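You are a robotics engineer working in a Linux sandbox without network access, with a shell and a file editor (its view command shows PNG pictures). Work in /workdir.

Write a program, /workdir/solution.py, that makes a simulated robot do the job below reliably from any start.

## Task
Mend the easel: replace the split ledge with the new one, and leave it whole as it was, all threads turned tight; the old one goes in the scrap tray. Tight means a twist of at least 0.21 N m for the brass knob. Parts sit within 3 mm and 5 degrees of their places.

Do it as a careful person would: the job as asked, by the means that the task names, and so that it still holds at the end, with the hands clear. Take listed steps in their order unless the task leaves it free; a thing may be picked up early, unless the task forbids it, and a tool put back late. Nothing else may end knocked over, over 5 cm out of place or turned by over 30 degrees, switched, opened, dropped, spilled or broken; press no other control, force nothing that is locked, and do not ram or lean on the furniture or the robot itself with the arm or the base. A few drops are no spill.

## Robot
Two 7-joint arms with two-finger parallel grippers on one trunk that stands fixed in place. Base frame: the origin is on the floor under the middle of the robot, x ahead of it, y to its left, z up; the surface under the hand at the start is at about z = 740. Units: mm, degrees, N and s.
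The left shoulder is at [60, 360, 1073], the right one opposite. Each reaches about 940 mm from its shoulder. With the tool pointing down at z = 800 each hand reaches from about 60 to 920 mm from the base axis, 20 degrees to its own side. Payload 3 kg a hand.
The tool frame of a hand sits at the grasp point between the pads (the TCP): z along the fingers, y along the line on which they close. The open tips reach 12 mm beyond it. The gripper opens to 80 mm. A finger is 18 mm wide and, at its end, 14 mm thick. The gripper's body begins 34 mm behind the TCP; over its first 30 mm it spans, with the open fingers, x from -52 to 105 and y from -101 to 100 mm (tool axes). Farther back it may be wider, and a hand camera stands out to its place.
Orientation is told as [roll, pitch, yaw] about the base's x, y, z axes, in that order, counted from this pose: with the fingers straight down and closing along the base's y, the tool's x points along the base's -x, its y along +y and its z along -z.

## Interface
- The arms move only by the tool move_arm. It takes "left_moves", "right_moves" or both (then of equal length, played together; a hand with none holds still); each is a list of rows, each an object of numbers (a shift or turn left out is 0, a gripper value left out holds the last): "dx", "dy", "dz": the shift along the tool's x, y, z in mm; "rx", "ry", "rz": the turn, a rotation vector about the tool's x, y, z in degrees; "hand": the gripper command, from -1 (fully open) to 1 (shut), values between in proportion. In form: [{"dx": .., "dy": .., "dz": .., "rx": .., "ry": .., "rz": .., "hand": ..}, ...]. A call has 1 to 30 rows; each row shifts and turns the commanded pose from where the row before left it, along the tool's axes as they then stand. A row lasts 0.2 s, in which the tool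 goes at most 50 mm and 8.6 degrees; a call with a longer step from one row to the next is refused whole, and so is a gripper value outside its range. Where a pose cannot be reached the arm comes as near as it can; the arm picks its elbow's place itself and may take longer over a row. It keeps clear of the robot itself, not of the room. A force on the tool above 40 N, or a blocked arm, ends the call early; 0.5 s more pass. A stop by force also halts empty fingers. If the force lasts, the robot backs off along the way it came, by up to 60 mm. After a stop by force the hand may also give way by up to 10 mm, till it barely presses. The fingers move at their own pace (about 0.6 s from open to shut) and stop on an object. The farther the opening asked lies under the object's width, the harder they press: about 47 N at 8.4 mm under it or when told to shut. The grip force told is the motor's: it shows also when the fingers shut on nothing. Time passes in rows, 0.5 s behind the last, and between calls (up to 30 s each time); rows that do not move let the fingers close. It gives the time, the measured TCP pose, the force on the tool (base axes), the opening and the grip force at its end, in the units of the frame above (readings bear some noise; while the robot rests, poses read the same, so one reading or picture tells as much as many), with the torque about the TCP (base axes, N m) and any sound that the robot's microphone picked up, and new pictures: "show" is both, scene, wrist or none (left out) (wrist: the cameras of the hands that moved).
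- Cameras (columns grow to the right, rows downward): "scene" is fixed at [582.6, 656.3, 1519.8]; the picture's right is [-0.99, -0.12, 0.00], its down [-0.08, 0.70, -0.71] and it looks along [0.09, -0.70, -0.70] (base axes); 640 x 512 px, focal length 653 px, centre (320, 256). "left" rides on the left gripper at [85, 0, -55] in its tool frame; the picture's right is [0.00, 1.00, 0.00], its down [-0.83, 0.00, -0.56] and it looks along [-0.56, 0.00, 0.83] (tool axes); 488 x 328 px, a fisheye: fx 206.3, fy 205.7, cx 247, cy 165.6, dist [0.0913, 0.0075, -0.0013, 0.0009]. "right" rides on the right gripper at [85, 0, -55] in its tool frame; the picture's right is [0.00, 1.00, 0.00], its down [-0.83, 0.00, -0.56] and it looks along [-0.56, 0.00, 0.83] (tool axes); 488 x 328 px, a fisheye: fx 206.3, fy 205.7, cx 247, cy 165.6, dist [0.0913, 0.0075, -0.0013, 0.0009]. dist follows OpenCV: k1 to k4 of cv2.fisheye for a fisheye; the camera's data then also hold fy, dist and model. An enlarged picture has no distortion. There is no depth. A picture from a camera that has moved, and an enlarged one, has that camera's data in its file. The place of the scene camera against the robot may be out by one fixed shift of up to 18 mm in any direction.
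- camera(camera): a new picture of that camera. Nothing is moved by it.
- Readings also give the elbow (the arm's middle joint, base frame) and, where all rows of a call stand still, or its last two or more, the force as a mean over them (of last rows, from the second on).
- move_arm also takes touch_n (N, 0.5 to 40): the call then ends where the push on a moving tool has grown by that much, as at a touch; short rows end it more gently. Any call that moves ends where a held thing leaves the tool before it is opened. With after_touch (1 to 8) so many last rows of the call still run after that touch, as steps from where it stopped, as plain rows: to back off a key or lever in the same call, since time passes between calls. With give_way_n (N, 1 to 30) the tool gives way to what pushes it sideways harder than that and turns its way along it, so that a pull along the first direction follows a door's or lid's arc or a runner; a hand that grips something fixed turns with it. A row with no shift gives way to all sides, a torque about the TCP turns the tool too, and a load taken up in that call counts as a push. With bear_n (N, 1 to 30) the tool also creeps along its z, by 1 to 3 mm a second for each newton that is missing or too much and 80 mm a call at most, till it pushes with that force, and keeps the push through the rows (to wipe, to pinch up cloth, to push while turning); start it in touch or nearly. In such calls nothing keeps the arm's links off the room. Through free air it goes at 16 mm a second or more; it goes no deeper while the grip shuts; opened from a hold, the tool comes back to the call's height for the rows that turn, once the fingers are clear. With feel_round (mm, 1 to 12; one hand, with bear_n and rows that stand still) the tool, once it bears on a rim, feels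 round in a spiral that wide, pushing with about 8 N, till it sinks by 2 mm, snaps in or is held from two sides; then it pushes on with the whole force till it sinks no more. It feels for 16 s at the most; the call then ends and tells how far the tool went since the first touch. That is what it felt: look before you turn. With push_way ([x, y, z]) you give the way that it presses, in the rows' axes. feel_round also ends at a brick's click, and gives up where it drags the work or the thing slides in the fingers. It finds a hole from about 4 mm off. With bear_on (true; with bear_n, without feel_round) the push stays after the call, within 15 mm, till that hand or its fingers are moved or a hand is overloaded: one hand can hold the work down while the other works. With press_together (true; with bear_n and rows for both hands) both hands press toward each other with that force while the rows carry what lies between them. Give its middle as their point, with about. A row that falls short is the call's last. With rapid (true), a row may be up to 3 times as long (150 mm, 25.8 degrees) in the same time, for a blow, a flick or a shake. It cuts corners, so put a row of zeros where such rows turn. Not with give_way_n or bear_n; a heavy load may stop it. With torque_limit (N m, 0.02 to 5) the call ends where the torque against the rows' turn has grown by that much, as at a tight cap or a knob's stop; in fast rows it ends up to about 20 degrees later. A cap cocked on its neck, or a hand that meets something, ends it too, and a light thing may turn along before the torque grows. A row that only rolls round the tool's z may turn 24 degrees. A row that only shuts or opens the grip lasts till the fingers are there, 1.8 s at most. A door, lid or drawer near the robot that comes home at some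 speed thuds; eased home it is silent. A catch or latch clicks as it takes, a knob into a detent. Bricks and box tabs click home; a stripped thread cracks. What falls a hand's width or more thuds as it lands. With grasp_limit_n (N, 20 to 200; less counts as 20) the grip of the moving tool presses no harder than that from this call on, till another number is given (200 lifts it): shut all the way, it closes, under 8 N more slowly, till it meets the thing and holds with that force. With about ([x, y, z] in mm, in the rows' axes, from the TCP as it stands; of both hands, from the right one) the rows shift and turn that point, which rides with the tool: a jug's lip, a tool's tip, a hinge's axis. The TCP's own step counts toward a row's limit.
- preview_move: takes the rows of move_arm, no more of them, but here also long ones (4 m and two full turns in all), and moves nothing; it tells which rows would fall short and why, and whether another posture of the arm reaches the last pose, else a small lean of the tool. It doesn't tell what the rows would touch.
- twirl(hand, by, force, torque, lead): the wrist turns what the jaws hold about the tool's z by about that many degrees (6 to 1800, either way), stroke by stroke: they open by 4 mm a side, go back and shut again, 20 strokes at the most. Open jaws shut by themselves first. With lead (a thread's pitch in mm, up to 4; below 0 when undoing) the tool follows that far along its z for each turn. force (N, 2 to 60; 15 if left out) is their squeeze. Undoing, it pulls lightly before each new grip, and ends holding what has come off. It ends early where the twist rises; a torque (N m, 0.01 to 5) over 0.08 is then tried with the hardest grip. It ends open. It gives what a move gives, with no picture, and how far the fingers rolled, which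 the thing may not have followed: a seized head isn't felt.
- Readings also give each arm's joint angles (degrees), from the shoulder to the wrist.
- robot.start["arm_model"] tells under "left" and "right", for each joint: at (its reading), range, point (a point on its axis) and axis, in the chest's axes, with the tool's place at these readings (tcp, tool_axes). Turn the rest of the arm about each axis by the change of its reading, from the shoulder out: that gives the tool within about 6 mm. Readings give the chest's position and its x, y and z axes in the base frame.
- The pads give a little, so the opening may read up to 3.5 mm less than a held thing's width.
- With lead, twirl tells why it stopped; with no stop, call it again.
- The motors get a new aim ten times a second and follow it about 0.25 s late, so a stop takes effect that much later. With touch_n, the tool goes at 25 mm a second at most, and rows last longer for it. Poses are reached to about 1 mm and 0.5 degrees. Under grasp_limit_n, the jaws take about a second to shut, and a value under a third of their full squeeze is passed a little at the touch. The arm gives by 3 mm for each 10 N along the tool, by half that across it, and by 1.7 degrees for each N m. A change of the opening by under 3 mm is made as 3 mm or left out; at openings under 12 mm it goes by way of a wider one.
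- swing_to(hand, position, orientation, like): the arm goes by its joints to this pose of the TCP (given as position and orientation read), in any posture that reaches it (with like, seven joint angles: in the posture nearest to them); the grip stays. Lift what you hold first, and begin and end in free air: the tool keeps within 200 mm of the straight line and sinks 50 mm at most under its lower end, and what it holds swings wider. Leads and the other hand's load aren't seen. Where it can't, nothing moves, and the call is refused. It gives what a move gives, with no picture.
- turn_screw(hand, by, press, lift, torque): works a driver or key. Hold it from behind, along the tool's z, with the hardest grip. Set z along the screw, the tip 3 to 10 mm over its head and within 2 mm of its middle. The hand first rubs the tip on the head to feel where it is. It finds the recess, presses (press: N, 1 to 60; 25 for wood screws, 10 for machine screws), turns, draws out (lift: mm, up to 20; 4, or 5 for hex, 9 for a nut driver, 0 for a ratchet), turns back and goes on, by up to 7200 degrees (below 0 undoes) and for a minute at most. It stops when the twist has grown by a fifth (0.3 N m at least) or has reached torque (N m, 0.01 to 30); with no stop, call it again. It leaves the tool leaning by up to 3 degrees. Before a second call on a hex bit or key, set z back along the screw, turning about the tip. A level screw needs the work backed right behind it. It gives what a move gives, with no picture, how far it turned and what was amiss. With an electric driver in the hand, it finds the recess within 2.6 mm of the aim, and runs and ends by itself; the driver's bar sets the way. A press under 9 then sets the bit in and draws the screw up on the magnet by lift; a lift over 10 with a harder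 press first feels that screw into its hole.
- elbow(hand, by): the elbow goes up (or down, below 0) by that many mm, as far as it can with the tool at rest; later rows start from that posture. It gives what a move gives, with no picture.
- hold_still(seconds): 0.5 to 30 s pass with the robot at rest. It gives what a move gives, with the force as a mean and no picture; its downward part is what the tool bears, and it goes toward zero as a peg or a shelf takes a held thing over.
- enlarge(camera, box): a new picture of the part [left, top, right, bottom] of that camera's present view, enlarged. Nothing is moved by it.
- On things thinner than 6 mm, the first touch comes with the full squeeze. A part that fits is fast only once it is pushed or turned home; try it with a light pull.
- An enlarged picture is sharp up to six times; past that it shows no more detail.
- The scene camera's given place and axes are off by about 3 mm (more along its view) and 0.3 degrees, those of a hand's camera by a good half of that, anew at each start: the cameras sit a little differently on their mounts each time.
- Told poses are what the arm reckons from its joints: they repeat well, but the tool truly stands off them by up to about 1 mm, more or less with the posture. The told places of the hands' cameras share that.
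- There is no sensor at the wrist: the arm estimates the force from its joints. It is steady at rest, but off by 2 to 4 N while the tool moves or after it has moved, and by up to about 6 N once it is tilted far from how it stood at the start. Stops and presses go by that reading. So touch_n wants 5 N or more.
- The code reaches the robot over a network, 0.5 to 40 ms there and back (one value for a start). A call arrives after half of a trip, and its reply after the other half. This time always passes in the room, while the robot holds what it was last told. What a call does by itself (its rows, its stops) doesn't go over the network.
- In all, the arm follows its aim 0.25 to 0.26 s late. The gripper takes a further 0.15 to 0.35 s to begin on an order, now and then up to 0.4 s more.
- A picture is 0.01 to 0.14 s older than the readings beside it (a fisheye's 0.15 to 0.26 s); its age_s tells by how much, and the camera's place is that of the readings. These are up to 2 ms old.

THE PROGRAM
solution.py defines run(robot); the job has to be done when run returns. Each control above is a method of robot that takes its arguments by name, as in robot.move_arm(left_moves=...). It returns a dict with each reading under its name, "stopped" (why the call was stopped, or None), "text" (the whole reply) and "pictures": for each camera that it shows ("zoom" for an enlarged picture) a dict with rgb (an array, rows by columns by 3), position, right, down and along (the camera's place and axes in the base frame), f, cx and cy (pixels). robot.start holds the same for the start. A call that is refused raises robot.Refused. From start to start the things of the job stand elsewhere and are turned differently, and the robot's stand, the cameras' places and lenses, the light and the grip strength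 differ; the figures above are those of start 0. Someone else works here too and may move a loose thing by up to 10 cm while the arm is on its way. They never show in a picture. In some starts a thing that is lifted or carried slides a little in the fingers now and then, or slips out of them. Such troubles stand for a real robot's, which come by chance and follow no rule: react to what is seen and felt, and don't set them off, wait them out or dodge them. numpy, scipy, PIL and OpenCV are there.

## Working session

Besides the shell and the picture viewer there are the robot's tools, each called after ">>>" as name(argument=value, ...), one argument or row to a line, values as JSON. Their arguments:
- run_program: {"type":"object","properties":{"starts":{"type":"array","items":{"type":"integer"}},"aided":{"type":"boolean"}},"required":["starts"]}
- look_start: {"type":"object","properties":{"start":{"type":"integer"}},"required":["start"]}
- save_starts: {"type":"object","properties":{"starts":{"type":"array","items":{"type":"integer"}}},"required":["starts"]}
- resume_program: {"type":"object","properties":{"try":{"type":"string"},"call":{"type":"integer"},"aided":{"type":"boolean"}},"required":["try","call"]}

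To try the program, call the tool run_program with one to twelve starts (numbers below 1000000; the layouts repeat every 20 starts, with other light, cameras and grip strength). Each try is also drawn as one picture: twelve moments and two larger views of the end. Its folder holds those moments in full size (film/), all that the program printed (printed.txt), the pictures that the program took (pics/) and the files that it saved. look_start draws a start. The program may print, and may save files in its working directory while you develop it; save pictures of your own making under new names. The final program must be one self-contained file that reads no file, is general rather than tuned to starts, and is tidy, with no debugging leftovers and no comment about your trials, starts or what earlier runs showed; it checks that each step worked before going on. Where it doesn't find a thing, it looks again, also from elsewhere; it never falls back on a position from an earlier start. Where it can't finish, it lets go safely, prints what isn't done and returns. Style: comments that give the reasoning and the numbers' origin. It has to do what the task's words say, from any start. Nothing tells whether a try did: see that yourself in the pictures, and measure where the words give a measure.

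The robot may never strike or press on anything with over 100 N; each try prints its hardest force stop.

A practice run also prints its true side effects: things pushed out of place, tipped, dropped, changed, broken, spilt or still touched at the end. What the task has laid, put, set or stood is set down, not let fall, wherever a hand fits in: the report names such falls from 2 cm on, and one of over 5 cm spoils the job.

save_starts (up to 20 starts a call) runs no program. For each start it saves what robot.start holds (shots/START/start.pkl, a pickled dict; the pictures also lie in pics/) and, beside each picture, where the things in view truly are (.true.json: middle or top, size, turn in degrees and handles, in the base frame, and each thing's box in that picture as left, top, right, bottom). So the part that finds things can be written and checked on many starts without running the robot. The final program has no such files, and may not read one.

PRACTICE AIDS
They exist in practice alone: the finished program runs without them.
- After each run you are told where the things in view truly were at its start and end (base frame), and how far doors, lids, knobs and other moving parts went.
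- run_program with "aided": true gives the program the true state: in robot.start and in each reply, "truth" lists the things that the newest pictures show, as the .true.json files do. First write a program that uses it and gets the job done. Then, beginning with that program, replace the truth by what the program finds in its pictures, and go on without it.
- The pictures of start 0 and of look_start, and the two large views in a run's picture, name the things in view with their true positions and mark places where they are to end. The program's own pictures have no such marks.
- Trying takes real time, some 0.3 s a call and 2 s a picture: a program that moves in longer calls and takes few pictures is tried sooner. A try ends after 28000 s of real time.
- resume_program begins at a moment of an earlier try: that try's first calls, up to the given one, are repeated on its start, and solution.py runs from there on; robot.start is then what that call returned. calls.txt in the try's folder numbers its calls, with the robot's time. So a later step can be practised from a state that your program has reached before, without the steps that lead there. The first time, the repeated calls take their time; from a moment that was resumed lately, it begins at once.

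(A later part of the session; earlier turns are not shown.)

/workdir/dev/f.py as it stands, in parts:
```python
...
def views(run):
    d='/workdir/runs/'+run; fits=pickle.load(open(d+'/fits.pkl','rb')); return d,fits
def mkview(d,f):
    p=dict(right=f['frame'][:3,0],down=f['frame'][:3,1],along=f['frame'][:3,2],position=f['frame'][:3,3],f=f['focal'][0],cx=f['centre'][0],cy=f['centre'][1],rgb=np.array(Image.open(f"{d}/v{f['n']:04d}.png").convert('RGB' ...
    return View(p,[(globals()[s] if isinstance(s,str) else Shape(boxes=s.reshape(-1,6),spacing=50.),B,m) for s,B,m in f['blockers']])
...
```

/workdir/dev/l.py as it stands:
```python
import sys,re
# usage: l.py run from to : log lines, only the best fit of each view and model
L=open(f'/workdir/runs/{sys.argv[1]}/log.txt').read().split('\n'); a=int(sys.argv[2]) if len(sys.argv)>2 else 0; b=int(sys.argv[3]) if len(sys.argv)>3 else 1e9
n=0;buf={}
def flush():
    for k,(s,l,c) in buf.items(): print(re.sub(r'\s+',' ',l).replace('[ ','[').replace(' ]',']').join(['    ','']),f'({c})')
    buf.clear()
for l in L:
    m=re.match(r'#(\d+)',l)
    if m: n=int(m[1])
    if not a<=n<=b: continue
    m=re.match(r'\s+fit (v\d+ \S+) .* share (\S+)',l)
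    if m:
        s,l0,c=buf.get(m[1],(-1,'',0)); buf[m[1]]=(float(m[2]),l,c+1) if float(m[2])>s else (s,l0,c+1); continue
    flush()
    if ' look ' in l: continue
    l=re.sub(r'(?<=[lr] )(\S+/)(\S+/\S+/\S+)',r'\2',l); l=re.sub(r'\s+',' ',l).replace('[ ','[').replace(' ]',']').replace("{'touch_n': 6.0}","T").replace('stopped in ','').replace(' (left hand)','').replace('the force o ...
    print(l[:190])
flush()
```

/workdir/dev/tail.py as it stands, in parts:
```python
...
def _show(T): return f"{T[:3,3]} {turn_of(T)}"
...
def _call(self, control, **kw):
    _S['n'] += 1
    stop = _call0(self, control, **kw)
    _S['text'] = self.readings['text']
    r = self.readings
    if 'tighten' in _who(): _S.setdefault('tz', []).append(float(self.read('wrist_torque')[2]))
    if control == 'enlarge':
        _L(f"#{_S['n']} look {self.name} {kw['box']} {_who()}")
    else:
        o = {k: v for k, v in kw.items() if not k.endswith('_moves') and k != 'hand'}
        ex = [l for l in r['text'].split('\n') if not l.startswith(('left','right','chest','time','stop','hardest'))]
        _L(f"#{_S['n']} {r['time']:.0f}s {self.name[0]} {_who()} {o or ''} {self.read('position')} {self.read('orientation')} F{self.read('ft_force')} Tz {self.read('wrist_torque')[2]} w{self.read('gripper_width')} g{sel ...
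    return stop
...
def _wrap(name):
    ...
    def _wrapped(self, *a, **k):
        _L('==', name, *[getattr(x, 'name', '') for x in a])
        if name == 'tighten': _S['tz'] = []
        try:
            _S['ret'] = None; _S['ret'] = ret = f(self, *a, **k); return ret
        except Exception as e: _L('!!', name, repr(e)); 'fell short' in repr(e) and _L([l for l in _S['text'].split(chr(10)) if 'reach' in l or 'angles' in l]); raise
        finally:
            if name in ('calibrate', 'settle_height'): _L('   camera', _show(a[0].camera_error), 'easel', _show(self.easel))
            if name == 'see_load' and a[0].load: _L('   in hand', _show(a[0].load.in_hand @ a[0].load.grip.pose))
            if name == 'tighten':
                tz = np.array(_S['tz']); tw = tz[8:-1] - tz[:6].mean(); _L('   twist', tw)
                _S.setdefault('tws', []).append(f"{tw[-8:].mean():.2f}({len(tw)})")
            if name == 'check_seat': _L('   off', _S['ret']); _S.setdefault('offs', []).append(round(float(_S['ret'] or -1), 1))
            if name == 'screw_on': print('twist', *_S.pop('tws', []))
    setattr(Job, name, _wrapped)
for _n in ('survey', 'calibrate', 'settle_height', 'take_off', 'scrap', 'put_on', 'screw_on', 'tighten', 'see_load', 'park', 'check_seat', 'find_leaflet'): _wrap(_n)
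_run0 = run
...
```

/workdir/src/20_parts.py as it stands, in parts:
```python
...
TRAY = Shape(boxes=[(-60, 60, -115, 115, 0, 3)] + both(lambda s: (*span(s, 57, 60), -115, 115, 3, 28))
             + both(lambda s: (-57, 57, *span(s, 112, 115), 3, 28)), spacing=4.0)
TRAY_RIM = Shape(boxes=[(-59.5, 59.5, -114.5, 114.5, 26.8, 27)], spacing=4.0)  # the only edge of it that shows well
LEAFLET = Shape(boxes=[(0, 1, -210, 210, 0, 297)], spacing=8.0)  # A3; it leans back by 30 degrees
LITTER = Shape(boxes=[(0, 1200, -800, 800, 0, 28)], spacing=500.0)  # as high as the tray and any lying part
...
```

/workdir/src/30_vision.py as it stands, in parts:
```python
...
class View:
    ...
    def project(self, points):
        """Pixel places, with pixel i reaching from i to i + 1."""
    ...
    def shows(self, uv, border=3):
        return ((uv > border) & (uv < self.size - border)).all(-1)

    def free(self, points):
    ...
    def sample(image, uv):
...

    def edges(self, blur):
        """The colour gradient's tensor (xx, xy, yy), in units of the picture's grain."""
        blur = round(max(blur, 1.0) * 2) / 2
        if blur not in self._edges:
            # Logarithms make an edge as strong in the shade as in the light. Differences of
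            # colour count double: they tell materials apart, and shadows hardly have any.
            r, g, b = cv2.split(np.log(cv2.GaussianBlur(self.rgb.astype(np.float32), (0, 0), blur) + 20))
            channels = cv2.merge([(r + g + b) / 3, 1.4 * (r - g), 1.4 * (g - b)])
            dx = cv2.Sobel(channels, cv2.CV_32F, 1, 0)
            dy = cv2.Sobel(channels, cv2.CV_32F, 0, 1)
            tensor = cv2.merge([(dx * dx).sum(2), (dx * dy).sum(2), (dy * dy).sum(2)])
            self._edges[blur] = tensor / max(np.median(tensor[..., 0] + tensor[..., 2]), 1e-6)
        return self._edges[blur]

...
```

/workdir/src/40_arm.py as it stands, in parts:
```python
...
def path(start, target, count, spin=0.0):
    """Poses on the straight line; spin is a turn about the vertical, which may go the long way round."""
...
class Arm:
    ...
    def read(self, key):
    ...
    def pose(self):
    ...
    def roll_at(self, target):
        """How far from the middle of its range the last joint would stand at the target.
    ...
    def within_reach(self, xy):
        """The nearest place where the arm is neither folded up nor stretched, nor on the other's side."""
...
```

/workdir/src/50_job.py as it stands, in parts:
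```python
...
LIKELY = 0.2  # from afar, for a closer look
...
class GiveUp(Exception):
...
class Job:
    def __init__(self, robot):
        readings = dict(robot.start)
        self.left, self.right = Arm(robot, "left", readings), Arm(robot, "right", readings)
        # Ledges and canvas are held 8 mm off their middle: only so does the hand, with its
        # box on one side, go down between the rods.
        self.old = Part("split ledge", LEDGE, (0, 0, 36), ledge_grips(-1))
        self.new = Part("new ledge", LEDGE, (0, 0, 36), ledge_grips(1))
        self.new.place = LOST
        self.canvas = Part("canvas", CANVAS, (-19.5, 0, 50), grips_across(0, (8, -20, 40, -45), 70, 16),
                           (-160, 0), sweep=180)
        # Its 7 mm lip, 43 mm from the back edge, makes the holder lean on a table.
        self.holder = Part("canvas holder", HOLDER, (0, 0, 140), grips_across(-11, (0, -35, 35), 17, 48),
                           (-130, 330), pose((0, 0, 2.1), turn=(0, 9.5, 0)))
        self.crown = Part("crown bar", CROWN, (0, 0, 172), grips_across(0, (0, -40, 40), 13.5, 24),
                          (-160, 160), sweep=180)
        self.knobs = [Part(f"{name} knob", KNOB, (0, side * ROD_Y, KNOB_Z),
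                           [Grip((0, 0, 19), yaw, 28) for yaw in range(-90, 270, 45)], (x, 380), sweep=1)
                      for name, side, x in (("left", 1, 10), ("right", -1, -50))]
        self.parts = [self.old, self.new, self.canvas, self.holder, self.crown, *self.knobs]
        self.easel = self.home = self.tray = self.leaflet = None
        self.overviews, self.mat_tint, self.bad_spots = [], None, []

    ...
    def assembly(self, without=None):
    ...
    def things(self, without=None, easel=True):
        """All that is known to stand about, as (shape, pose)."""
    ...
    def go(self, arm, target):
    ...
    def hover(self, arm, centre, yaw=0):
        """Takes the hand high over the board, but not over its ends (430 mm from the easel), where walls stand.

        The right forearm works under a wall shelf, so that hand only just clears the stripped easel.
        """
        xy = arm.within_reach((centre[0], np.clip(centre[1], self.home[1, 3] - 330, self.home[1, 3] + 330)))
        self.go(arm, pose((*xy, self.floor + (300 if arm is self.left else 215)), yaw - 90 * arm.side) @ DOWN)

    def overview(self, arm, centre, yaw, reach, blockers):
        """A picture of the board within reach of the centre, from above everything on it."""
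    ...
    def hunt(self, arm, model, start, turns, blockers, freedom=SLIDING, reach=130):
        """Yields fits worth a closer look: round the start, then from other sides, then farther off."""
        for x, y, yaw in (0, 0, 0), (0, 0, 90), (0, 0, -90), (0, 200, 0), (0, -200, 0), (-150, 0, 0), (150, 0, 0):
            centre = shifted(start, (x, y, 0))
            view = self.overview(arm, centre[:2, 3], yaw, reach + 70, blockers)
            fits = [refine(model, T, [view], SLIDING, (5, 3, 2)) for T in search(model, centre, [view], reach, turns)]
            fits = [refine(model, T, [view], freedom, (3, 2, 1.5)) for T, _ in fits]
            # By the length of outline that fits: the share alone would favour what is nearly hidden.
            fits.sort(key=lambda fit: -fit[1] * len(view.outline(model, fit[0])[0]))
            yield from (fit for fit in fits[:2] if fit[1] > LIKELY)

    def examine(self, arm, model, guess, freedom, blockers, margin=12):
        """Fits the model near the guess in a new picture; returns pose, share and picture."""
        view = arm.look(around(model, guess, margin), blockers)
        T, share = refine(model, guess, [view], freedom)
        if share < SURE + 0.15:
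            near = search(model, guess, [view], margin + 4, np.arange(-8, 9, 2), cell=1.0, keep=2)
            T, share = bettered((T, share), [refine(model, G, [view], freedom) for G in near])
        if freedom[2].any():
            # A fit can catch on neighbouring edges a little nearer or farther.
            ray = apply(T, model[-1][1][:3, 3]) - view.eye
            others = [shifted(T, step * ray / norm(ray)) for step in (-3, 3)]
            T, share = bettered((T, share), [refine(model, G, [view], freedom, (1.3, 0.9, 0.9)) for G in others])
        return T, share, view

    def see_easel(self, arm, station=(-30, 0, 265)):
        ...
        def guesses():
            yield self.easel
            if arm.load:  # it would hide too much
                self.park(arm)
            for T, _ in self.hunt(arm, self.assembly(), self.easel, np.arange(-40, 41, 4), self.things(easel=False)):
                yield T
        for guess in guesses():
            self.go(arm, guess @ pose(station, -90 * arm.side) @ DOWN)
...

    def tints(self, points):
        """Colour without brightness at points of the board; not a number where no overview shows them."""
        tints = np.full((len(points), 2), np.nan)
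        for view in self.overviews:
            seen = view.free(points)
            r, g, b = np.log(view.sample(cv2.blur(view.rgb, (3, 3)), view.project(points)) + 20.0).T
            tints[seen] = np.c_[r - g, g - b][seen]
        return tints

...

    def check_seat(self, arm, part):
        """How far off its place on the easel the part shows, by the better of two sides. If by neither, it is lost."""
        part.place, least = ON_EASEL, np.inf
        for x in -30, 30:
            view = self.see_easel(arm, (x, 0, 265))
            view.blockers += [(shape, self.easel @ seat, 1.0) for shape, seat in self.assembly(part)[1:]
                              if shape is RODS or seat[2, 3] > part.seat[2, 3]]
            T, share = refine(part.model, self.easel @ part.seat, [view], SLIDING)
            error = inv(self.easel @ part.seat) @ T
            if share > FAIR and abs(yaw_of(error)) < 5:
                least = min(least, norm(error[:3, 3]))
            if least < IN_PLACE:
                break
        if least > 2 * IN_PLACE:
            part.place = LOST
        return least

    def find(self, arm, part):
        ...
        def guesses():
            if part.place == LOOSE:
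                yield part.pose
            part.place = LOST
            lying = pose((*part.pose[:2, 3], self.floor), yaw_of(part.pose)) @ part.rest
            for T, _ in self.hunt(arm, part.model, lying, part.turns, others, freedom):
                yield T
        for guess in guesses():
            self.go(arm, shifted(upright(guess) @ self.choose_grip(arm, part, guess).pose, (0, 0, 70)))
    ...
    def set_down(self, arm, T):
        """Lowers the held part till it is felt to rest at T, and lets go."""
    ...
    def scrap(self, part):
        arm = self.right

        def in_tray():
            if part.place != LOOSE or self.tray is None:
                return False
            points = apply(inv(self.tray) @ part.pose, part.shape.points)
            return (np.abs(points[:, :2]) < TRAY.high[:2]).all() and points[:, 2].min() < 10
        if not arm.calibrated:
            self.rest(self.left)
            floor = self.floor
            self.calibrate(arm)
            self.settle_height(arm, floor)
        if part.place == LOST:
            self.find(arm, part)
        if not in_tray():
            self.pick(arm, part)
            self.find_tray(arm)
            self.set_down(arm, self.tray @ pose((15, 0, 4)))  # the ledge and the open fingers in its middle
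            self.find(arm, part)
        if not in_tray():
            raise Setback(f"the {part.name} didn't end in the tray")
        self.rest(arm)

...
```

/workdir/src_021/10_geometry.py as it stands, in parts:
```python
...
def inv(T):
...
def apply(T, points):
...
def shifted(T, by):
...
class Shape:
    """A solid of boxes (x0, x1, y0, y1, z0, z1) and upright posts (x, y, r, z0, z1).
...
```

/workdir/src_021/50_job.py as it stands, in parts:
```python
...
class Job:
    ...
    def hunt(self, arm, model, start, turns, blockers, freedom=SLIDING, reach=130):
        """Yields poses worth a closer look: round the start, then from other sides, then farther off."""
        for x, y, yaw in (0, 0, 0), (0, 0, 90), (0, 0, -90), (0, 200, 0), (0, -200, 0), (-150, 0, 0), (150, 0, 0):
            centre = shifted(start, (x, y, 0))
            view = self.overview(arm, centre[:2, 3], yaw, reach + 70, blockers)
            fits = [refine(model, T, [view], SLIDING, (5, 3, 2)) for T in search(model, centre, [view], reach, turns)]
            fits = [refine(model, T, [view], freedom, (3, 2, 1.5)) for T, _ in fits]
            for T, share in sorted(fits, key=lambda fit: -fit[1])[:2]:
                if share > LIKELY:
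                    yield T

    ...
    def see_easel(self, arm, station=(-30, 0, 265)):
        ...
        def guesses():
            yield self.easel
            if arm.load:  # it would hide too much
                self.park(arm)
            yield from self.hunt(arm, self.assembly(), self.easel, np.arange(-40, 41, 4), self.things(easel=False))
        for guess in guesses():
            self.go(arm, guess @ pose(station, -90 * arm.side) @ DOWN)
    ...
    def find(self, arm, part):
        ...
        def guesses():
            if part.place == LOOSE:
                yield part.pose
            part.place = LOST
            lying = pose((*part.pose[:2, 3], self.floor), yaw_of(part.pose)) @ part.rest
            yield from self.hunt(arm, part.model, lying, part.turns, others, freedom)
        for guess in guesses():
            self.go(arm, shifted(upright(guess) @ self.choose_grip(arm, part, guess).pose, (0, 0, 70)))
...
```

```bash
cd /workdir && cat > dev/ed.py <<'EOF'
P='/workdir/src/20_parts.py'; V='/workdir/src/30_vision.py'; A='/workdir/src/40_arm.py'; J='/workdir/src/50_job.py'; G='/workdir/src/10_geometry.py'; T='/workdir/dev/tail.py'
def sub(path, old, new):
    s=open(path).read()
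    assert s.count(old)==1, (path, old, s.count(old))
    open(path,'w').write(s.replace(old,new))
def between(path, a, b, new):
    s=open(path).read(); assert s.count(a)==1,(a,s.count(a)); i=s.index(a); j=s.index(b,i)
    open(path,'w').write(s[:i]+new+s[j:])
EOF
cd dev && python3 - <<'EOF'
from ed import *
sub(P,'''TRAY_RIM = Shape(boxes=[(-59.5, 59.5, -114.5, 114.5, 26.8, 27)], spacing=4.0)  # the only edge of it that shows well
''','')
sub(V,'''    def edges(self, blur):''','''    def tints(self, points):
        """Colour without brightness, as log red/green and log green/blue; not a number at hidden points."""
        r, g, b = np.log(self.sample(cv2.blur(self.rgb, (3, 3)), self.project(points)) + 20.0).T
        return np.where(self.free(points)[:, None], np.c_[r - g, g - b], np.nan)

    def edges(self, blur):''')
sub(J,'"""Yields fits worth a closer look','"""Yields poses worth a closer look')
between(J,'''            # By the length of outline that fits''','''
    def examine(''','''            yield from (T for T, share in sorted(fits, key=lambda fit: -fit[1])[:2] if share > LIKELY)
''')
sub(J,'''            for T, _ in self.hunt(arm, self.assembly(), self.easel, np.arange(-40, 41, 4), self.things(easel=False)):
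                yield T
''','''            yield from self.hunt(arm, self.assembly(), self.easel, np.arange(-40, 41, 4), self.things(easel=False))
''')
sub(J,'''            for T, _ in self.hunt(arm, part.model, lying, part.turns, others, freedom):
                yield T
''','''            yield from self.hunt(arm, part.model, lying, part.turns, others, freedom)
''')
between(J,'''        """Colour without brightness at points of the board;''','''    def check_seat(''','''        """The tints at points of the board, from the last overview that shows them."""
        tints = np.full((len(points), 2), np.nan)
        for view in self.overviews:
            seen = view.tints(points)
            tints = np.where(np.isnan(seen), tints, seen)
        return tints

    def find_tray(self, arm):
        """The tray is the patch of its size where a picture shows yellow at the heights of both its floor and its rim.

        A held part hides much of it, so each picture only brings up to date what it shows.
        """
        others = [(shape, T) for shape, T in self.things() if shape is not TRAY]
        start = shifted(self.home, (-100, -220, 0)) if self.tray is None else self.tray  # the right arm's side
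        cells = apply(self.home, BOARD_CELLS)
        for x, y, yaw in (0, 0, 0), (130, 0, 0), (-130, 0, 0), (0, 0, 90), (0, 0, -90), (0, 200, 0), (0, 400, 0):
            view = self.overview(arm, start[:2, 3] + (x, y), yaw, 250, others)
            tint = np.minimum(*(view.tints(cells + (0, 0, z))[:, 1] for z in (2, 27)))
            self.yellow = np.where(np.isnan(tint), self.yellow, tint > 0.55)  # the tray has 0.9, wood 0.4
            count, patches = cv2.connectedComponents(self.yellow.astype(np.uint8).reshape(BOARD_GRID.shape[:2]))
            for patch in range(1, count):
                middle, size, angle = cv2.minAreaRect(cells[patches.ravel() == patch, :2].astype(np.float32))
                if np.abs(np.sort(size) - 2 * TRAY.high[:2]).max() < 10:
                    self.tray = pose((*middle, self.floor), angle if size[0] < size[1] else angle - 90)
                    return
        raise GiveUp("the scrap tray wasn't found")

''')
EOF
cat > b9.py <<'EOF'
from f import *
import glob,re,time
EY=[(672,35),(672,35),(572,35),(672,35),(722,-15),(472,-15),(572,-15),(522,35),(672,35),(522,35),(572,-15),(722,35),(622,35),(672,-15),(522,35),(572,35),(522,35),(622,35),(622,-15),(622,35)]
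GRID=np.stack(np.meshgrid(np.arange(-330,200,2.5),np.arange(-480,480,2.5),[0.],indexing='ij'),-1)[:,:,0]
for d in sorted(glob.glob('/workdir/runs/02[14]_*'))+sorted(glob.glob('/workdir/runs/016_*')):
    run=os.path.basename(d)
    if not os.path.exists(d+'/fits.pkl'): continue
    k=int(run.split('start')[1]); d,fits=views(run); E=np.array([*EY[k%20],749.]); c=E+(-105,-235,0)
    ns=sorted({f['n'] for f in fits if f['model'][0][0] in('TRAY','TRAY_RIM')})
    cells=GRID.reshape(-1,3)+E; yellow=np.zeros(len(cells),bool); out=[]
    for n in [ns[0],*[m for m in ns if m>200][:1]]:
        f=next(f for f in fits if f['n']==n); v=mkview(d,f); t0=time.time()
        tint = np.minimum(*(v.tints(cells + (0, 0, z))[:, 1] for z in (2, 27)))
        yellow = np.where(np.isnan(tint), yellow, tint > 0.55)
        count, patches = cv2.connectedComponents(yellow.astype(np.uint8).reshape(GRID.shape[:2]))
        R=[cv2.minAreaRect(cells[patches.ravel() == p, :2].astype(np.float32)) for p in range(1,count)]
        middle,size,angle=max(R,key=lambda r:r[1][0]*r[1][1])
        out.append(f"{n} {count} {np.array(middle)-c[:2]} {np.sort(size)} {angle if size[0]<size[1] else angle-90:.1f} {time.time()-t0:.1f}s")
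    print(run,*out,sep=' | ')
EOF
python3 b9.py
```

```text
021_start1 | 21 2 [-1.25 -1.25] [122.5 232.5] 0.0 1.1s | 331 2 [-1.25  1.25] [122.5 227.5] 0.0 1.4s
021_start10 | 21 2 [ 1.25 -1.25] [122.5 232.5] 0.0 1.3s | 325 2 [1.25 0.  ] [122.5 230. ] 0.0 1.4s
021_start15 | 21 2 [ 1.25 -1.25] [122.5 232.5] 0.0 1.3s | 338 2 [1.25 0.  ] [122.5 230. ] 0.0 1.4s
021_start18 | 21 2 [ 1.25 -3.75] [122.5 232.5] 0.0 1.5s | 338 2 [ 1.25 -1.25] [122.5 227.5] 0.0 1.7s
021_start19 | 21 2 [ 1.25 -1.25] [122.5 232.5] 0.0 1.3s | 325 2 [1.25 1.25] [122.5 227.5] 0.0 1.5s
021_start2 | 21 2 [-1.25 -1.25] [122.5 232.5] 0.0 1.5s | 335 2 [-1.25  0.  ] [122.5 230. ] -0.0 1.5s
024_start11 | 21 2 [ 1.25 -3.75] [122.5 232.5] 0.0 1.3s | 328 2 [ 1.25 -1.25] [122.5 227.5] 0.0 1.5s
024_start12 | 21 2 [-1.25 -3.75] [122.5 232.5] 0.0 1.3s | 321 2 [-1.25  0.  ] [122.5 225. ] 0.0 1.4s
024_start13 | 21 2 [ 0.   -3.75] [120.  232.5] 0.0 1.1s | 334 2 [-0.   -1.25] [120.  227.5] 0.0 1.3s
024_start16 | 21 2 [-1.25 -1.25] [122.5 232.5] 0.0 1.1s | 332 2 [-1.25  1.25] [122.5 227.5] 0.0 1.2s
024_start17 | 21 2 [ 0.   -1.25] [120.  232.5] 0.0 1.0s | 317 2 [0. 0.] [120. 230.] 0.0 1.3s
024_start3 | 21 2 [-1.25  0.  ] [122.5 230. ] 0.0 0.9s | 321 2 [-1.25  0.  ] [122.5 230. ] 0.0 1.1s
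024_start6 | 21 2 [ 0.  -2.5] [120. 230.] 0.0 0.9s | 329 2 [ 0.   -1.25] [120.  227.5] 0.0 1.1s
024_start9 | 20 2 [-1.25  1.25] [122.5 232.5] 0.0 0.9s | 324 2 [-1.25  1.25] [122.5 232.5] 0.0 1.1s
016_start0 | 338 2 [  0.  -67.5] [ 95. 120.] 90.0 1.0s | 338 2 [  0.  -67.5] [ 95. 120.] 90.0 1.0s
016_start14 | 324 2 [  0. -70.] [ 90. 120.] 90.0 1.1s | 324 2 [  0. -70.] [ 90. 120.] 90.0 1.2sTraceback (most recent call last):
  File "/workdir/dev/b9.py", line 11, in <module>
    for n in [ns[0],*[m for m in ns if m>200][:1]]:
              ~~^^^
IndexError: list index out of range
```

```bash
cd /workdir/dev && python3 - <<'EOF'
from ed import *
sub(J,'''        cells = apply(self.home, BOARD_CELLS)
''','''        xs, ys = range(-330, 200, 3), range(-480, 480, 3)  # the board, from the easel
        cells = apply(self.home, [(x, y, 0) for x in xs for y in ys])
''')
sub(J,'.reshape(BOARD_GRID.shape[:2]))','.reshape(len(xs), -1))')
sub(J,'self.overviews, self.mat_tint, self.bad_spots = [], None, []','self.overviews, self.mat_tint, self.yellow, self.bad_spots = [], None, False, []')
sub(J,'''            self.set_down(arm, self.tray @ pose((15, 0, 4)))  # the ledge and the open fingers in its middle
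''','''            # The ledge and the open fingers in its middle, whichever way round suits the wrist.
            spots = [self.tray @ pose(yaw=yaw) @ pose((15, 0, 4)) for yaw in (0, 180)]
            self.set_down(arm, min(spots, key=lambda T: abs(arm.roll_at(T @ inv(part.in_hand)))))
''')
between(J,'''        """Takes the hand high over the board, but not''','''        self.go(arm, pose((*xy''','''        """Takes the hand high over the board, but well short of its ends, beyond which walls stand.

        The right elbow works under a wall shelf, so that hand stays nearer and only just clears the stripped easel.
        """
        xy = arm.within_reach((centre[0], np.clip(centre[1], self.home[1, 3] - 250, self.home[1, 3] + 330)))
''')
sub(T,'''q7 {self.read('joint angles')[6]:.0f}"''','''q7 {self.read('joint angles')[6]:.0f}" + (f" el{self.read('elbow')}" if self.side < 0 else '')''')
sub(T,"'find_leaflet'):","'find_leaflet', 'find_tray'):")
sub(T,"            if name == 'see_load' and","            if name == 'find_tray' and self.tray is not None: _L('   tray', _show(self.tray))\n            if name == 'see_load' and")
EOF
cd ..; grep -n "^!!\|^== screw_on" runs/024_start11/log.txt runs/024_start13/log.txt runs/024_start6/log.txt | cut -c1-150; for r in 024_start11 024_start13 024_start6; do grep -B1 "^!! screw_on" runs/$r/log.txt | head -1 | cut -c1-60;  done; grep -B12 "^!! screw_on" runs/024_start6/log.txt | cut -c1-200
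```

```text
runs/024_start11/log.txt:639:!! scrap Setback('the split ledge met something on its way down')
runs/024_start11/log.txt:687:!! scrap Setback('the split ledge met something on its way down')
runs/024_start11/log.txt:946:== screw_on left knob
runs/024_start11/log.txt:979:!! screw_on Setback('the left knob missed its stud')
runs/024_start11/log.txt:981:== screw_on left knob
runs/024_start11/log.txt:1240:== screw_on right knob
runs/024_start13/log.txt:469:!! park Setback('the crown bar slipped out of the fingers')
runs/024_start13/log.txt:470:!! take_off Setback('the crown bar slipped out of the fingers')
runs/024_start13/log.txt:662:!! scrap Setback('the split ledge met something on its way down')
runs/024_start13/log.txt:686:!! scrap Setback('the split ledge met something on its way down')
runs/024_start13/log.txt:950:== screw_on left knob
runs/024_start13/log.txt:1231:== screw_on right knob
runs/024_start13/log.txt:1267:!! screw_on Setback('the right knob missed its stud')
runs/024_start13/log.txt:1269:== screw_on right knob
runs/024_start6/log.txt:823:== screw_on left knob
runs/024_start6/log.txt:1051:!! screw_on Setback('the left knob was no longer where it had been seen')
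runs/024_start6/log.txt:1053:== screw_on left knob
runs/024_start6/log.txt:1124:== screw_on right knob
#474 877s l screw_on/start_thread/feel_to/move {'touch_n': 6
#673 1178s l screw_on/start_thread/feel_to/move {'touch_n': 
      ends v600 KNOB 0.70
#596 1019s l screw_on/tighten/step  [572.   40.8 951.3] [  0.3  -0.1 -42.4] F[4.5 6.4 0.8] Tz 0.49 w26.7 g40.6 q7 -12  
#597 1019s l screw_on/tighten  [572.   40.8 951.3] [  0.3  -0.1 -42.6] F[4.2 6.3 0.2] Tz 0.36 w26.7 g40.7 q7 -12  
   twist [0.38 0.28 0.22 0.43 0.22 0.31 0.34 0.45]
#598 1021s l screw_on/begin_stroke/set_fingers  [573.3  40.8 951.1] [  0.1   0.1 -42.6] F[-0.3  2.3  0.9] Tz 0.03 w45.8 g0.1 q7 -12  
#599 1023s l screw_on/begin_stroke/roll  [570.   39.1 951.7] [ 0.   0.  13.8] F[-1.6  1.1  0.2] Tz 0.09 w45.8 g0.2 q7 43  
#600 look left [200, 191, 296, 287] screw_on/begin_stroke/see_between_fingers/examine/look
      fit v600 KNOB [569.68  38.59 931.67] [  0.    0.  100.7] share 0.24 moved [-1.54 -0.7  -1.4 ]
      fit v600 KNOB [578.63  36.15 932.83] [  0.    0.  106.7] share 0.83 moved [ 0.42 -0.13 -0.24]
      fit v600 KNOB [578.62  36.15 932.83] [ 0.   0.  94.7] share 0.83 moved [ 0.4  -0.13 -0.24]
      fit v600 KNOB [578.58  36.14 932.86] [  0.    0.  106.7] share 0.84 moved [ 2.25  0.49 -1.82]
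      fit v600 KNOB [578.7   36.16 932.78] [  0.    0.  106.7] share 0.84 moved [-2.24 -0.49  1.81]
      ends v600 KNOB 0.70
!! screw_on Setback('the left knob was no longer where it had been seen')
```

```bash
cd /workdir && python3 dev/l.py 024_start11 455 495; echo; python3 dev/l.py 024_start13 660 690
```

```text
#455 849s l withdraw/rise/move [723.2 34.3 968.5] [0.1 -0.4 -89.8] F[-1.1 -1.4 0.7] Tz 0.06 w42.1 g0.0 q7 -60 
== check_seat left crown bar
#456 850s l go/travel/move [695. 34.8 1014.9] [0. -0.1 -89.8] F[-0.2 -1.1 0.4] Tz 0.09 w42.1 g0.1 q7 -59 
     fit v457 EASEL [724.82 33.88 750.2] [0. 0. 0.62] share 0.66 moved [0.39 -0.95 0.] (1)
     fit v457 CROWN [725.12 33.84 922.2] [0. 0. 0.31] share 0.81 moved [0.3 -0.04 0.] (1)
 off 0.305415070868426
== screw_on left knob
#458 854s l go/travel/move [729.3 415.1 977.7] [0. 0. -89.4] F[-3.1 -0.6 -0.1] Tz 0.12 w42.1 g0.1 q7 -92 
#459 856s l go/travel/move [729.9 414.1 838.8] [0. 0.2 -89.7] F[-0.8 -1.4 1.1] Tz 0.09 w42.1 g0.0 q7 -91 
     fit v460 KNOB [730.69 414.03 749.21] [0.1 0.1 0.3] share 0.99 moved [-0.03 -1.43 -2.46] (3)
 ends v460 KNOB 1.00
#461 857s l pick/reach_round/set_fingers [729.9 414.1 838.9] [0. 0.2 -89.7] F[-0.8 -1.3 1.1] Tz 0.1 w46.1 g0.0 q7 -91 
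#462 858s l go/travel/move [730.4 413.9 812.1] [0. 0.2 -89.7] F[-0.5 -0.2 -0.2] Tz 0.14 w46.1 g0.1 q7 -91 
#463 861s l reach_round/feel_to/move T [730.8 414. 776.3] [0. 0.2 -89.7] F[-0.4 0.3 1.9] Tz 0.09 w46.1 g0.1 q7 -91 
#464 863s l reach_round/feel_to/move T [731.2 413.9 768.3] [-0.4 -0.1 -89.7] F[-1.9 0.8 2.7] Tz 0.13 w46.1 g0.0 q7 -91 
     fit v465 KNOB [730.95 414.08 749.56] [0.1 0.1 0.3] share 0.91 moved [-0.08 -2.23 -1.92] (3)
 ends v465 KNOB 0.80
#466 865s l pick/clasp/set_fingers [731.2 413.9 768.5] [-0.4 -0.1 -89.7] F[-1.5 0.7 2.7] Tz 0.14 w26.6 g42.7 q7 -91 
#467 866s l withdraw/rise/move [730.8 414.1 818.4] [-0.4 -0.1 -89.7] F[-1.3 -1.6 0.2] Tz 0.03 w26.6 g43.2 q7 -92 
#468 868s l go/travel/move [730.5 414.6 984.3] [-0.4 -0.2 -89.7] F[-0.6 -0.7 -0.5] Tz -0.08 w26.6 g42.8 q7 -93 
#469 871s l go/travel/move [723.8 87.7 983.] [-0.1 0.1 -89.7] F[-0.9 0.4 2.1] Tz 0.07 w26.6 g43.3 q7 -63 
     fit v470 EASEL [725.55 33.15 750.2] [0. 0. 0.95] share 0.65 moved [0.72 -0.73 0.] (1)
     fit v470 RODS [724.86 32.27 750.2] [0. 0. 0.26] share 0.66 moved [-0.68 -0.88 0.] (1)
== see_load left
     fit v471 KNOB [724.83 88.95 964.83] [0.1 0.1 0.3] share 0.79 moved [1.06 1.08 0.82] (1)
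 ends v471 KNOB 0.74
 ends v471 KNOB 0.74
 in hand [1.21 1.07 -0.83] [-0. 0. -0.]
#472 873s l screw_on/start_thread/move [723.7 87. 966.4] [-0.1 0.1 -89.6] F[0.1 -1.6 2.] Tz 0.14 w26.6 g42.3 q7 -63 
#473 875s l start_thread/feel_to/move T [723.8 85.7 961.3] [0.6 0. -89.6] F[-1.1 -0.7 2.3] Tz 0.13 w26.6 g43.1 q7 -63 STOP row 9: touch; the commanded pose now li 
#474 877s l start_thread/feel_to/move T [723.1 86.3 961.4] [-0.1 0.1 -89.6] F[0. -1.7 2.9] Tz 0.12 w26.6 g43.1 q7 -63 STOP row 5: touch; the commanded pose now li 
!! screw_on Setback('the left knob missed its stud')
#475 878s l withdraw/rise/move [723. 86.3 982.3] [-0.1 0.1 -89.6] F[-1. -0.1 0.4] Tz 0.0 w26.6 g42.6 q7 -63 
== screw_on left knob
#476 879s l go/travel/move [724.8 87.8 984.6] [-0.1 0.1 -89.6] F[-0.8 0.1 -0.4] Tz 0.04 w26.6 g42.7 q7 -63 
     fit v477 EASEL [725.46 34.19 750.2] [0. 0. 0.94] share 0.70 moved [0.59 1.91 0.] (1)
     fit v477 RODS [725.41 32.2 750.2] [0. 0. 1.04] share 0.76 moved [-0.05 -1.99 0.] (1)
== see_load left
     fit v478 KNOB [725.73 88.67 966.58] [0.1 0.1 0.4] share 0.80 moved [-0.09 -0.38 0.14] (1)
 ends v478 KNOB 0.77
 ends v478 KNOB 0.77
 in hand [0.83 0.97 -0.98] [-0. 0. 0.]
#479 881s l screw_on/start_thread/move [723.4 87.7 966.] [0.1 -0.3 -89.6] F[-1.6 0.6 3.2] Tz 0.06 w26.6 g43.1 q7 -63 
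#480 884s l start_thread/feel_to/move T [723.5 88.8 958.5] [-0.2 0.1 -88.8] F[-2.9 -0.3 3.5] Tz 0.13 w26.6 g42.8 q7 -62 STOP row 10: touch; the commanded pose now l 
#481 885s l start_thread/feel_to/move T [723.5 88.8 958.5] [-0.2 0. -89.3] F[-4.2 1.7 3.2] Tz 0.14 w26.6 g43.2 q7 -63 STOP row 4: touch; the commanded pose now li 
#482 888s l screw_on/start_thread {'about': [0.830894503618893, 0.9719955423927331, 18.02190311070615]} [723.1 89. 958.2] [0. 0. -153.1] F[-4.3 -1.6 1.4] Tz 0.27 w26.6 g42.9 q7 -122 
#483 889s l screw_on/start_thread/set_fingers [724.2 89.4 957.3] [0. 0. -153.2] F[-0.4 -1. 1.2] Tz 0.21 w45.7 g0.0 q7 -123 
#484 890s l screw_on/start_thread/move [723.9 87.9 959.6] [0. 0. -153.2] F[-0.7 -0.7 1.] Tz 0.11 w45.7 g0.0 q7 -122 
#485 890s l screw_on/begin_stroke/set_fingers [723.9 88. 959.5] [0. 0. -153.2] F[-0.7 -0.8 1.] Tz 0.11 w45.7 g0.1 q7 -122 
#486 894s l screw_on/begin_stroke/roll [723.7 88. 959.7] [-0.4 -0.1 14.5] F[-1.2 -0.3 2.2] Tz 0.16 w45.7 g0.1 q7 35 
     fit v487 KNOB [725.16 89.36 939.83] [-0. 0. -63.1] share 0.94 moved [0.88 0.85 -0.35] (3)
 ends v487 KNOB 0.89
#488 895s l screw_on/begin_stroke [723.7 88. 958.6] [-0.3 -0.1 14.5] F[-1.1 0.3 2.2] Tz 0.22 w45.7 g0.0 q7 35 
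#489 896s l screw_on/set_fingers [723.7 89.1 958.1] [-0.1 0. 14.6] F[-1. 3.4 1.4] Tz 0.18 w27.0 g24.7 q7 35 
#490 900s l screw_on/roll [724.1 89.1 957.3] [0. -0.2 -165.9] F[-3.8 3.3 2.8] Tz 0.02 w27.0 g24.1 q7 -134 
#491 901s l screw_on/begin_stroke/set_fingers [724. 87.7 958.5] [0. -0.2 -165.4] F[-2.4 -0.7 2.3] Tz 0.06 w46.1 g0.1 q7 -133 
#492 904s l screw_on/begin_stroke/roll [724.2 88.2 958.1] [-0.1 0.1 13.] F[-2. -0.1 1.5] Tz 0.08 w46.1 g0.1 q7 34 
     fit v493 KNOB [725.73 89.05 939.42] [0. 0. 104.5] share 0.91 moved [-2.2 -0.47 1.93] (3)
 ends v493 KNOB 0.87
#494 906s l screw_on/begin_stroke [724.2 88.2 958.2] [-0.2 0.1 13.] F[-2. 0. 1.7] Tz 0.08 w46.1 g0.1 q7 34 
#495 907s l screw_on/set_fingers [724. 89.4 957.7] [-0.1 0.1 13.1] F[-1.6 1.9 1.6] Tz 0.09 w27.0 g24.5 q7 34 

#660 1155s l go/travel/move [601.4 362.1 811.1] [0. 0.2 -90.2] F[-1.5 -1.8 0.8] Tz -0.06 w45.8 g0.0 q7 -86 
#661 1157s l reach_round/feel_to/move T [601.6 363.1 776.1] [0. 0.2 -90.2] F[-0.8 -0.4 2.8] Tz 0.15 w45.8 g0.0 q7 -85 
#662 1159s l reach_round/feel_to/move T [600.2 362.5 768.2] [0. 0.2 -90.2] F[0.8 -1. 1.1] Tz 0.1 w45.8 g0.0 q7 -85 
     fit v663 KNOB [600.81 362.64 749.28] [0.2 -0.1 -0.1] share 0.92 moved [-0.32 -0.14 0.3] (3)
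 ends v663 KNOB 0.85
#664 1161s l pick/clasp/set_fingers [600.1 362.5 768.4] [0.5 0.1 -90.2] F[-0.7 -1.6 0.7] Tz 0.02 w26.9 g35.6 q7 -85 
#665 1162s l withdraw/rise/move [600.6 362.4 817.8] [0.1 0.2 -90.1] F[-0.4 -0.7 -1.3] Tz -0.14 w26.9 g35.9 q7 -86 
#666 1165s l go/travel/move [600.6 362.9 997.1] [0.1 0.2 -90.1] F[0.6 -1.3 0.2] Tz -0.06 w26.9 g35.5 q7 -90 
#667 1168s l go/travel/move [672. -70.8 996.6] [0.1 0.2 -90.2] F[0.7 -1.3 -0.2] Tz -0.13 w26.9 g35.7 q7 -49 
#668 1169s l go/travel/move [672. -70.7 984.] [0. -0.3 -89.7] F[1.9 -1.9 -0.1] Tz 0.1 w26.9 g36.2 q7 -48 
     fit v669 EASEL [671.87 -14.73 749.4] [0. 0. 0.02] share 0.57 moved [0.39 0.7 0.] (3)
     fit v669 RODS [671.94 -14.21 749.4] [0. 0. 0.09] share 0.78 moved [0.07 0.52 0.] (1)
== see_load left
     fit v670 KNOB [671.62 -70.43 965.08] [-0.3 -0. 0.3] share 0.86 moved [-0.38 0.22 0.2] (1)
 ends v670 KNOB 0.85
 ends v670 KNOB 0.85
 in hand [0.37 -0.38 -0.08] [-0. 0. -0.]
#671 1174s l screw_on/start_thread/move [672.5 -69.8 966.1] [0. -0.3 -89.7] F[-0.6 -1.3 0.4] Tz 0.22 w26.9 g35.7 q7 -48 
#672 1177s l start_thread/feel_to/move T [671.8 -70.1 960.7] [0.1 0. -90.2] F[-1.8 -3.2 1.1] Tz -0.05 w26.9 g36.5 q7 -49 STOP row 9: touch; the commanded pose now li 
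#673 1178s l start_thread/feel_to/move T [672.6 -68.5 961.] [-0.4 0.3 -89.6] F[1.1 -3.6 0.8] Tz 0.05 w26.9 g35.4 q7 -48 STOP row 5: touch; the commanded pose now li 
!! screw_on Setback('the right knob missed its stud')
#674 1180s l withdraw/rise/move [672.2 -68.5 982.2] [-0.3 0.2 -89.6] F[-0.3 -3.1 0.7] Tz -0.17 w26.9 g36.0 q7 -48 
== screw_on right knob
#675 1180s l go/travel/move [672.1 -69.6 984.1] [0.1 0.1 -90.1] F[-1.5 1.2 -0.2] Tz -0.05 w26.9 g36.0 q7 -49 
     fit v676 EASEL [671.7 -15.15 749.4] [0. 0. -0.09] share 0.57 moved [-0.24 -0.94 0.] (3)
     fit v676 RODS [671.78 -14.96 749.4] [0. 0. -0.01] share 0.78 moved [0.08 0.19 0.] (1)
== see_load left
     fit v677 KNOB [671.71 -69.07 965.47] [0.1 -0.1 -0.1] share 0.79 moved [-0.04 0.13 0.29] (1)
 ends v677 KNOB 0.81
 ends v677 KNOB 0.81
 in hand [0.5 -0.42 -0.37] [-0. 0. 0.]
#678 1186s l screw_on/start_thread/move [672. -69.6 965.5] [0.1 0.2 -90.1] F[-1.1 -2.1 1.1] Tz 0.02 w26.9 g35.7 q7 -49 
#679 1189s l start_thread/feel_to/move T [672.4 -70.9 958.1] [0. -0.1 -89.8] F[0.1 -2.2 0.8] Tz 0.09 w26.9 g35.6 q7 -48 STOP row 11: touch; the commanded pose now l 
#680 1190s l start_thread/feel_to/move T [672.4 -70.9 958.1] [0. -0.1 -89.8] F[0.1 -2.1 0.8] Tz 0.09 w26.9 g35.7 q7 -48 STOP row 5: touch; the commanded pose now li 
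#681 1192s l screw_on/start_thread {'about': [0.4975401713483052, -0.42114326970727234, 18.628090777582088]} [671.2 -70.1 957.8] [0. -0.1 -154.2] F[-0.4 0.2 4.3] Tz 0.06 w26.9 g35.7 q7 -109 
#682 1194s l screw_on/start_thread/set_fingers [671.2 -70.1 957.8] [0. -0.1 -154.3] F[2. -1.7 2.2] Tz 0.09 w46.1 g0.1 q7 -109 
#683 1195s l screw_on/start_thread/move [672.2 -70.3 957.5] [0. -0.1 -153.8] F[0.3 -1.7 1.4] Tz 0.12 w46.1 g0.2 q7 -109 
#684 1196s l screw_on/begin_stroke/set_fingers [672.3 -70.2 957.7] [0. -0.1 -153.8] F[0.3 -1.7 1.5] Tz 0.12 w46.1 g0.0 q7 -109 
#685 1199s l screw_on/begin_stroke/roll [672.4 -69.8 957.5] [-0.2 0.1 -0.2] F[0.6 0.6 0.6] Tz 0.13 w46.1 g0.1 q7 36 
     fit v686 KNOB [672.15 -70.39 938.83] [-0.09 0.06 -64.2] share 0.86 moved [0.72 -0.87 -0.34] (3)
 ends v686 KNOB 0.78
#687 1200s l screw_on/begin_stroke [672.3 -69.8 957.5] [-0.2 0.1 -0.3] F[0.6 0.5 0.5] Tz 0.14 w46.1 g0.1 q7 36 
#688 1201s l screw_on/set_fingers [672. -69.5 957.6] [-0.2 0.1 -0.3] F[0.4 1.4 0.5] Tz 0.07 w27.2 g17.7 q7 36 
#689 1204s l screw_on/roll [672.4 -69.6 957.1] [-0.1 0.3 179.4] F[2.4 1.8 1.5] Tz 0.11 w27.2 g17.3 q7 -134 
#690 1206s l screw_on/begin_stroke/set_fingers [671.4 -70.2 957.7] [-0.1 0.3 179.9] F[-1. -1.3 1.3] Tz -0.06 w46.4 g0.0 q7 -133 
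```

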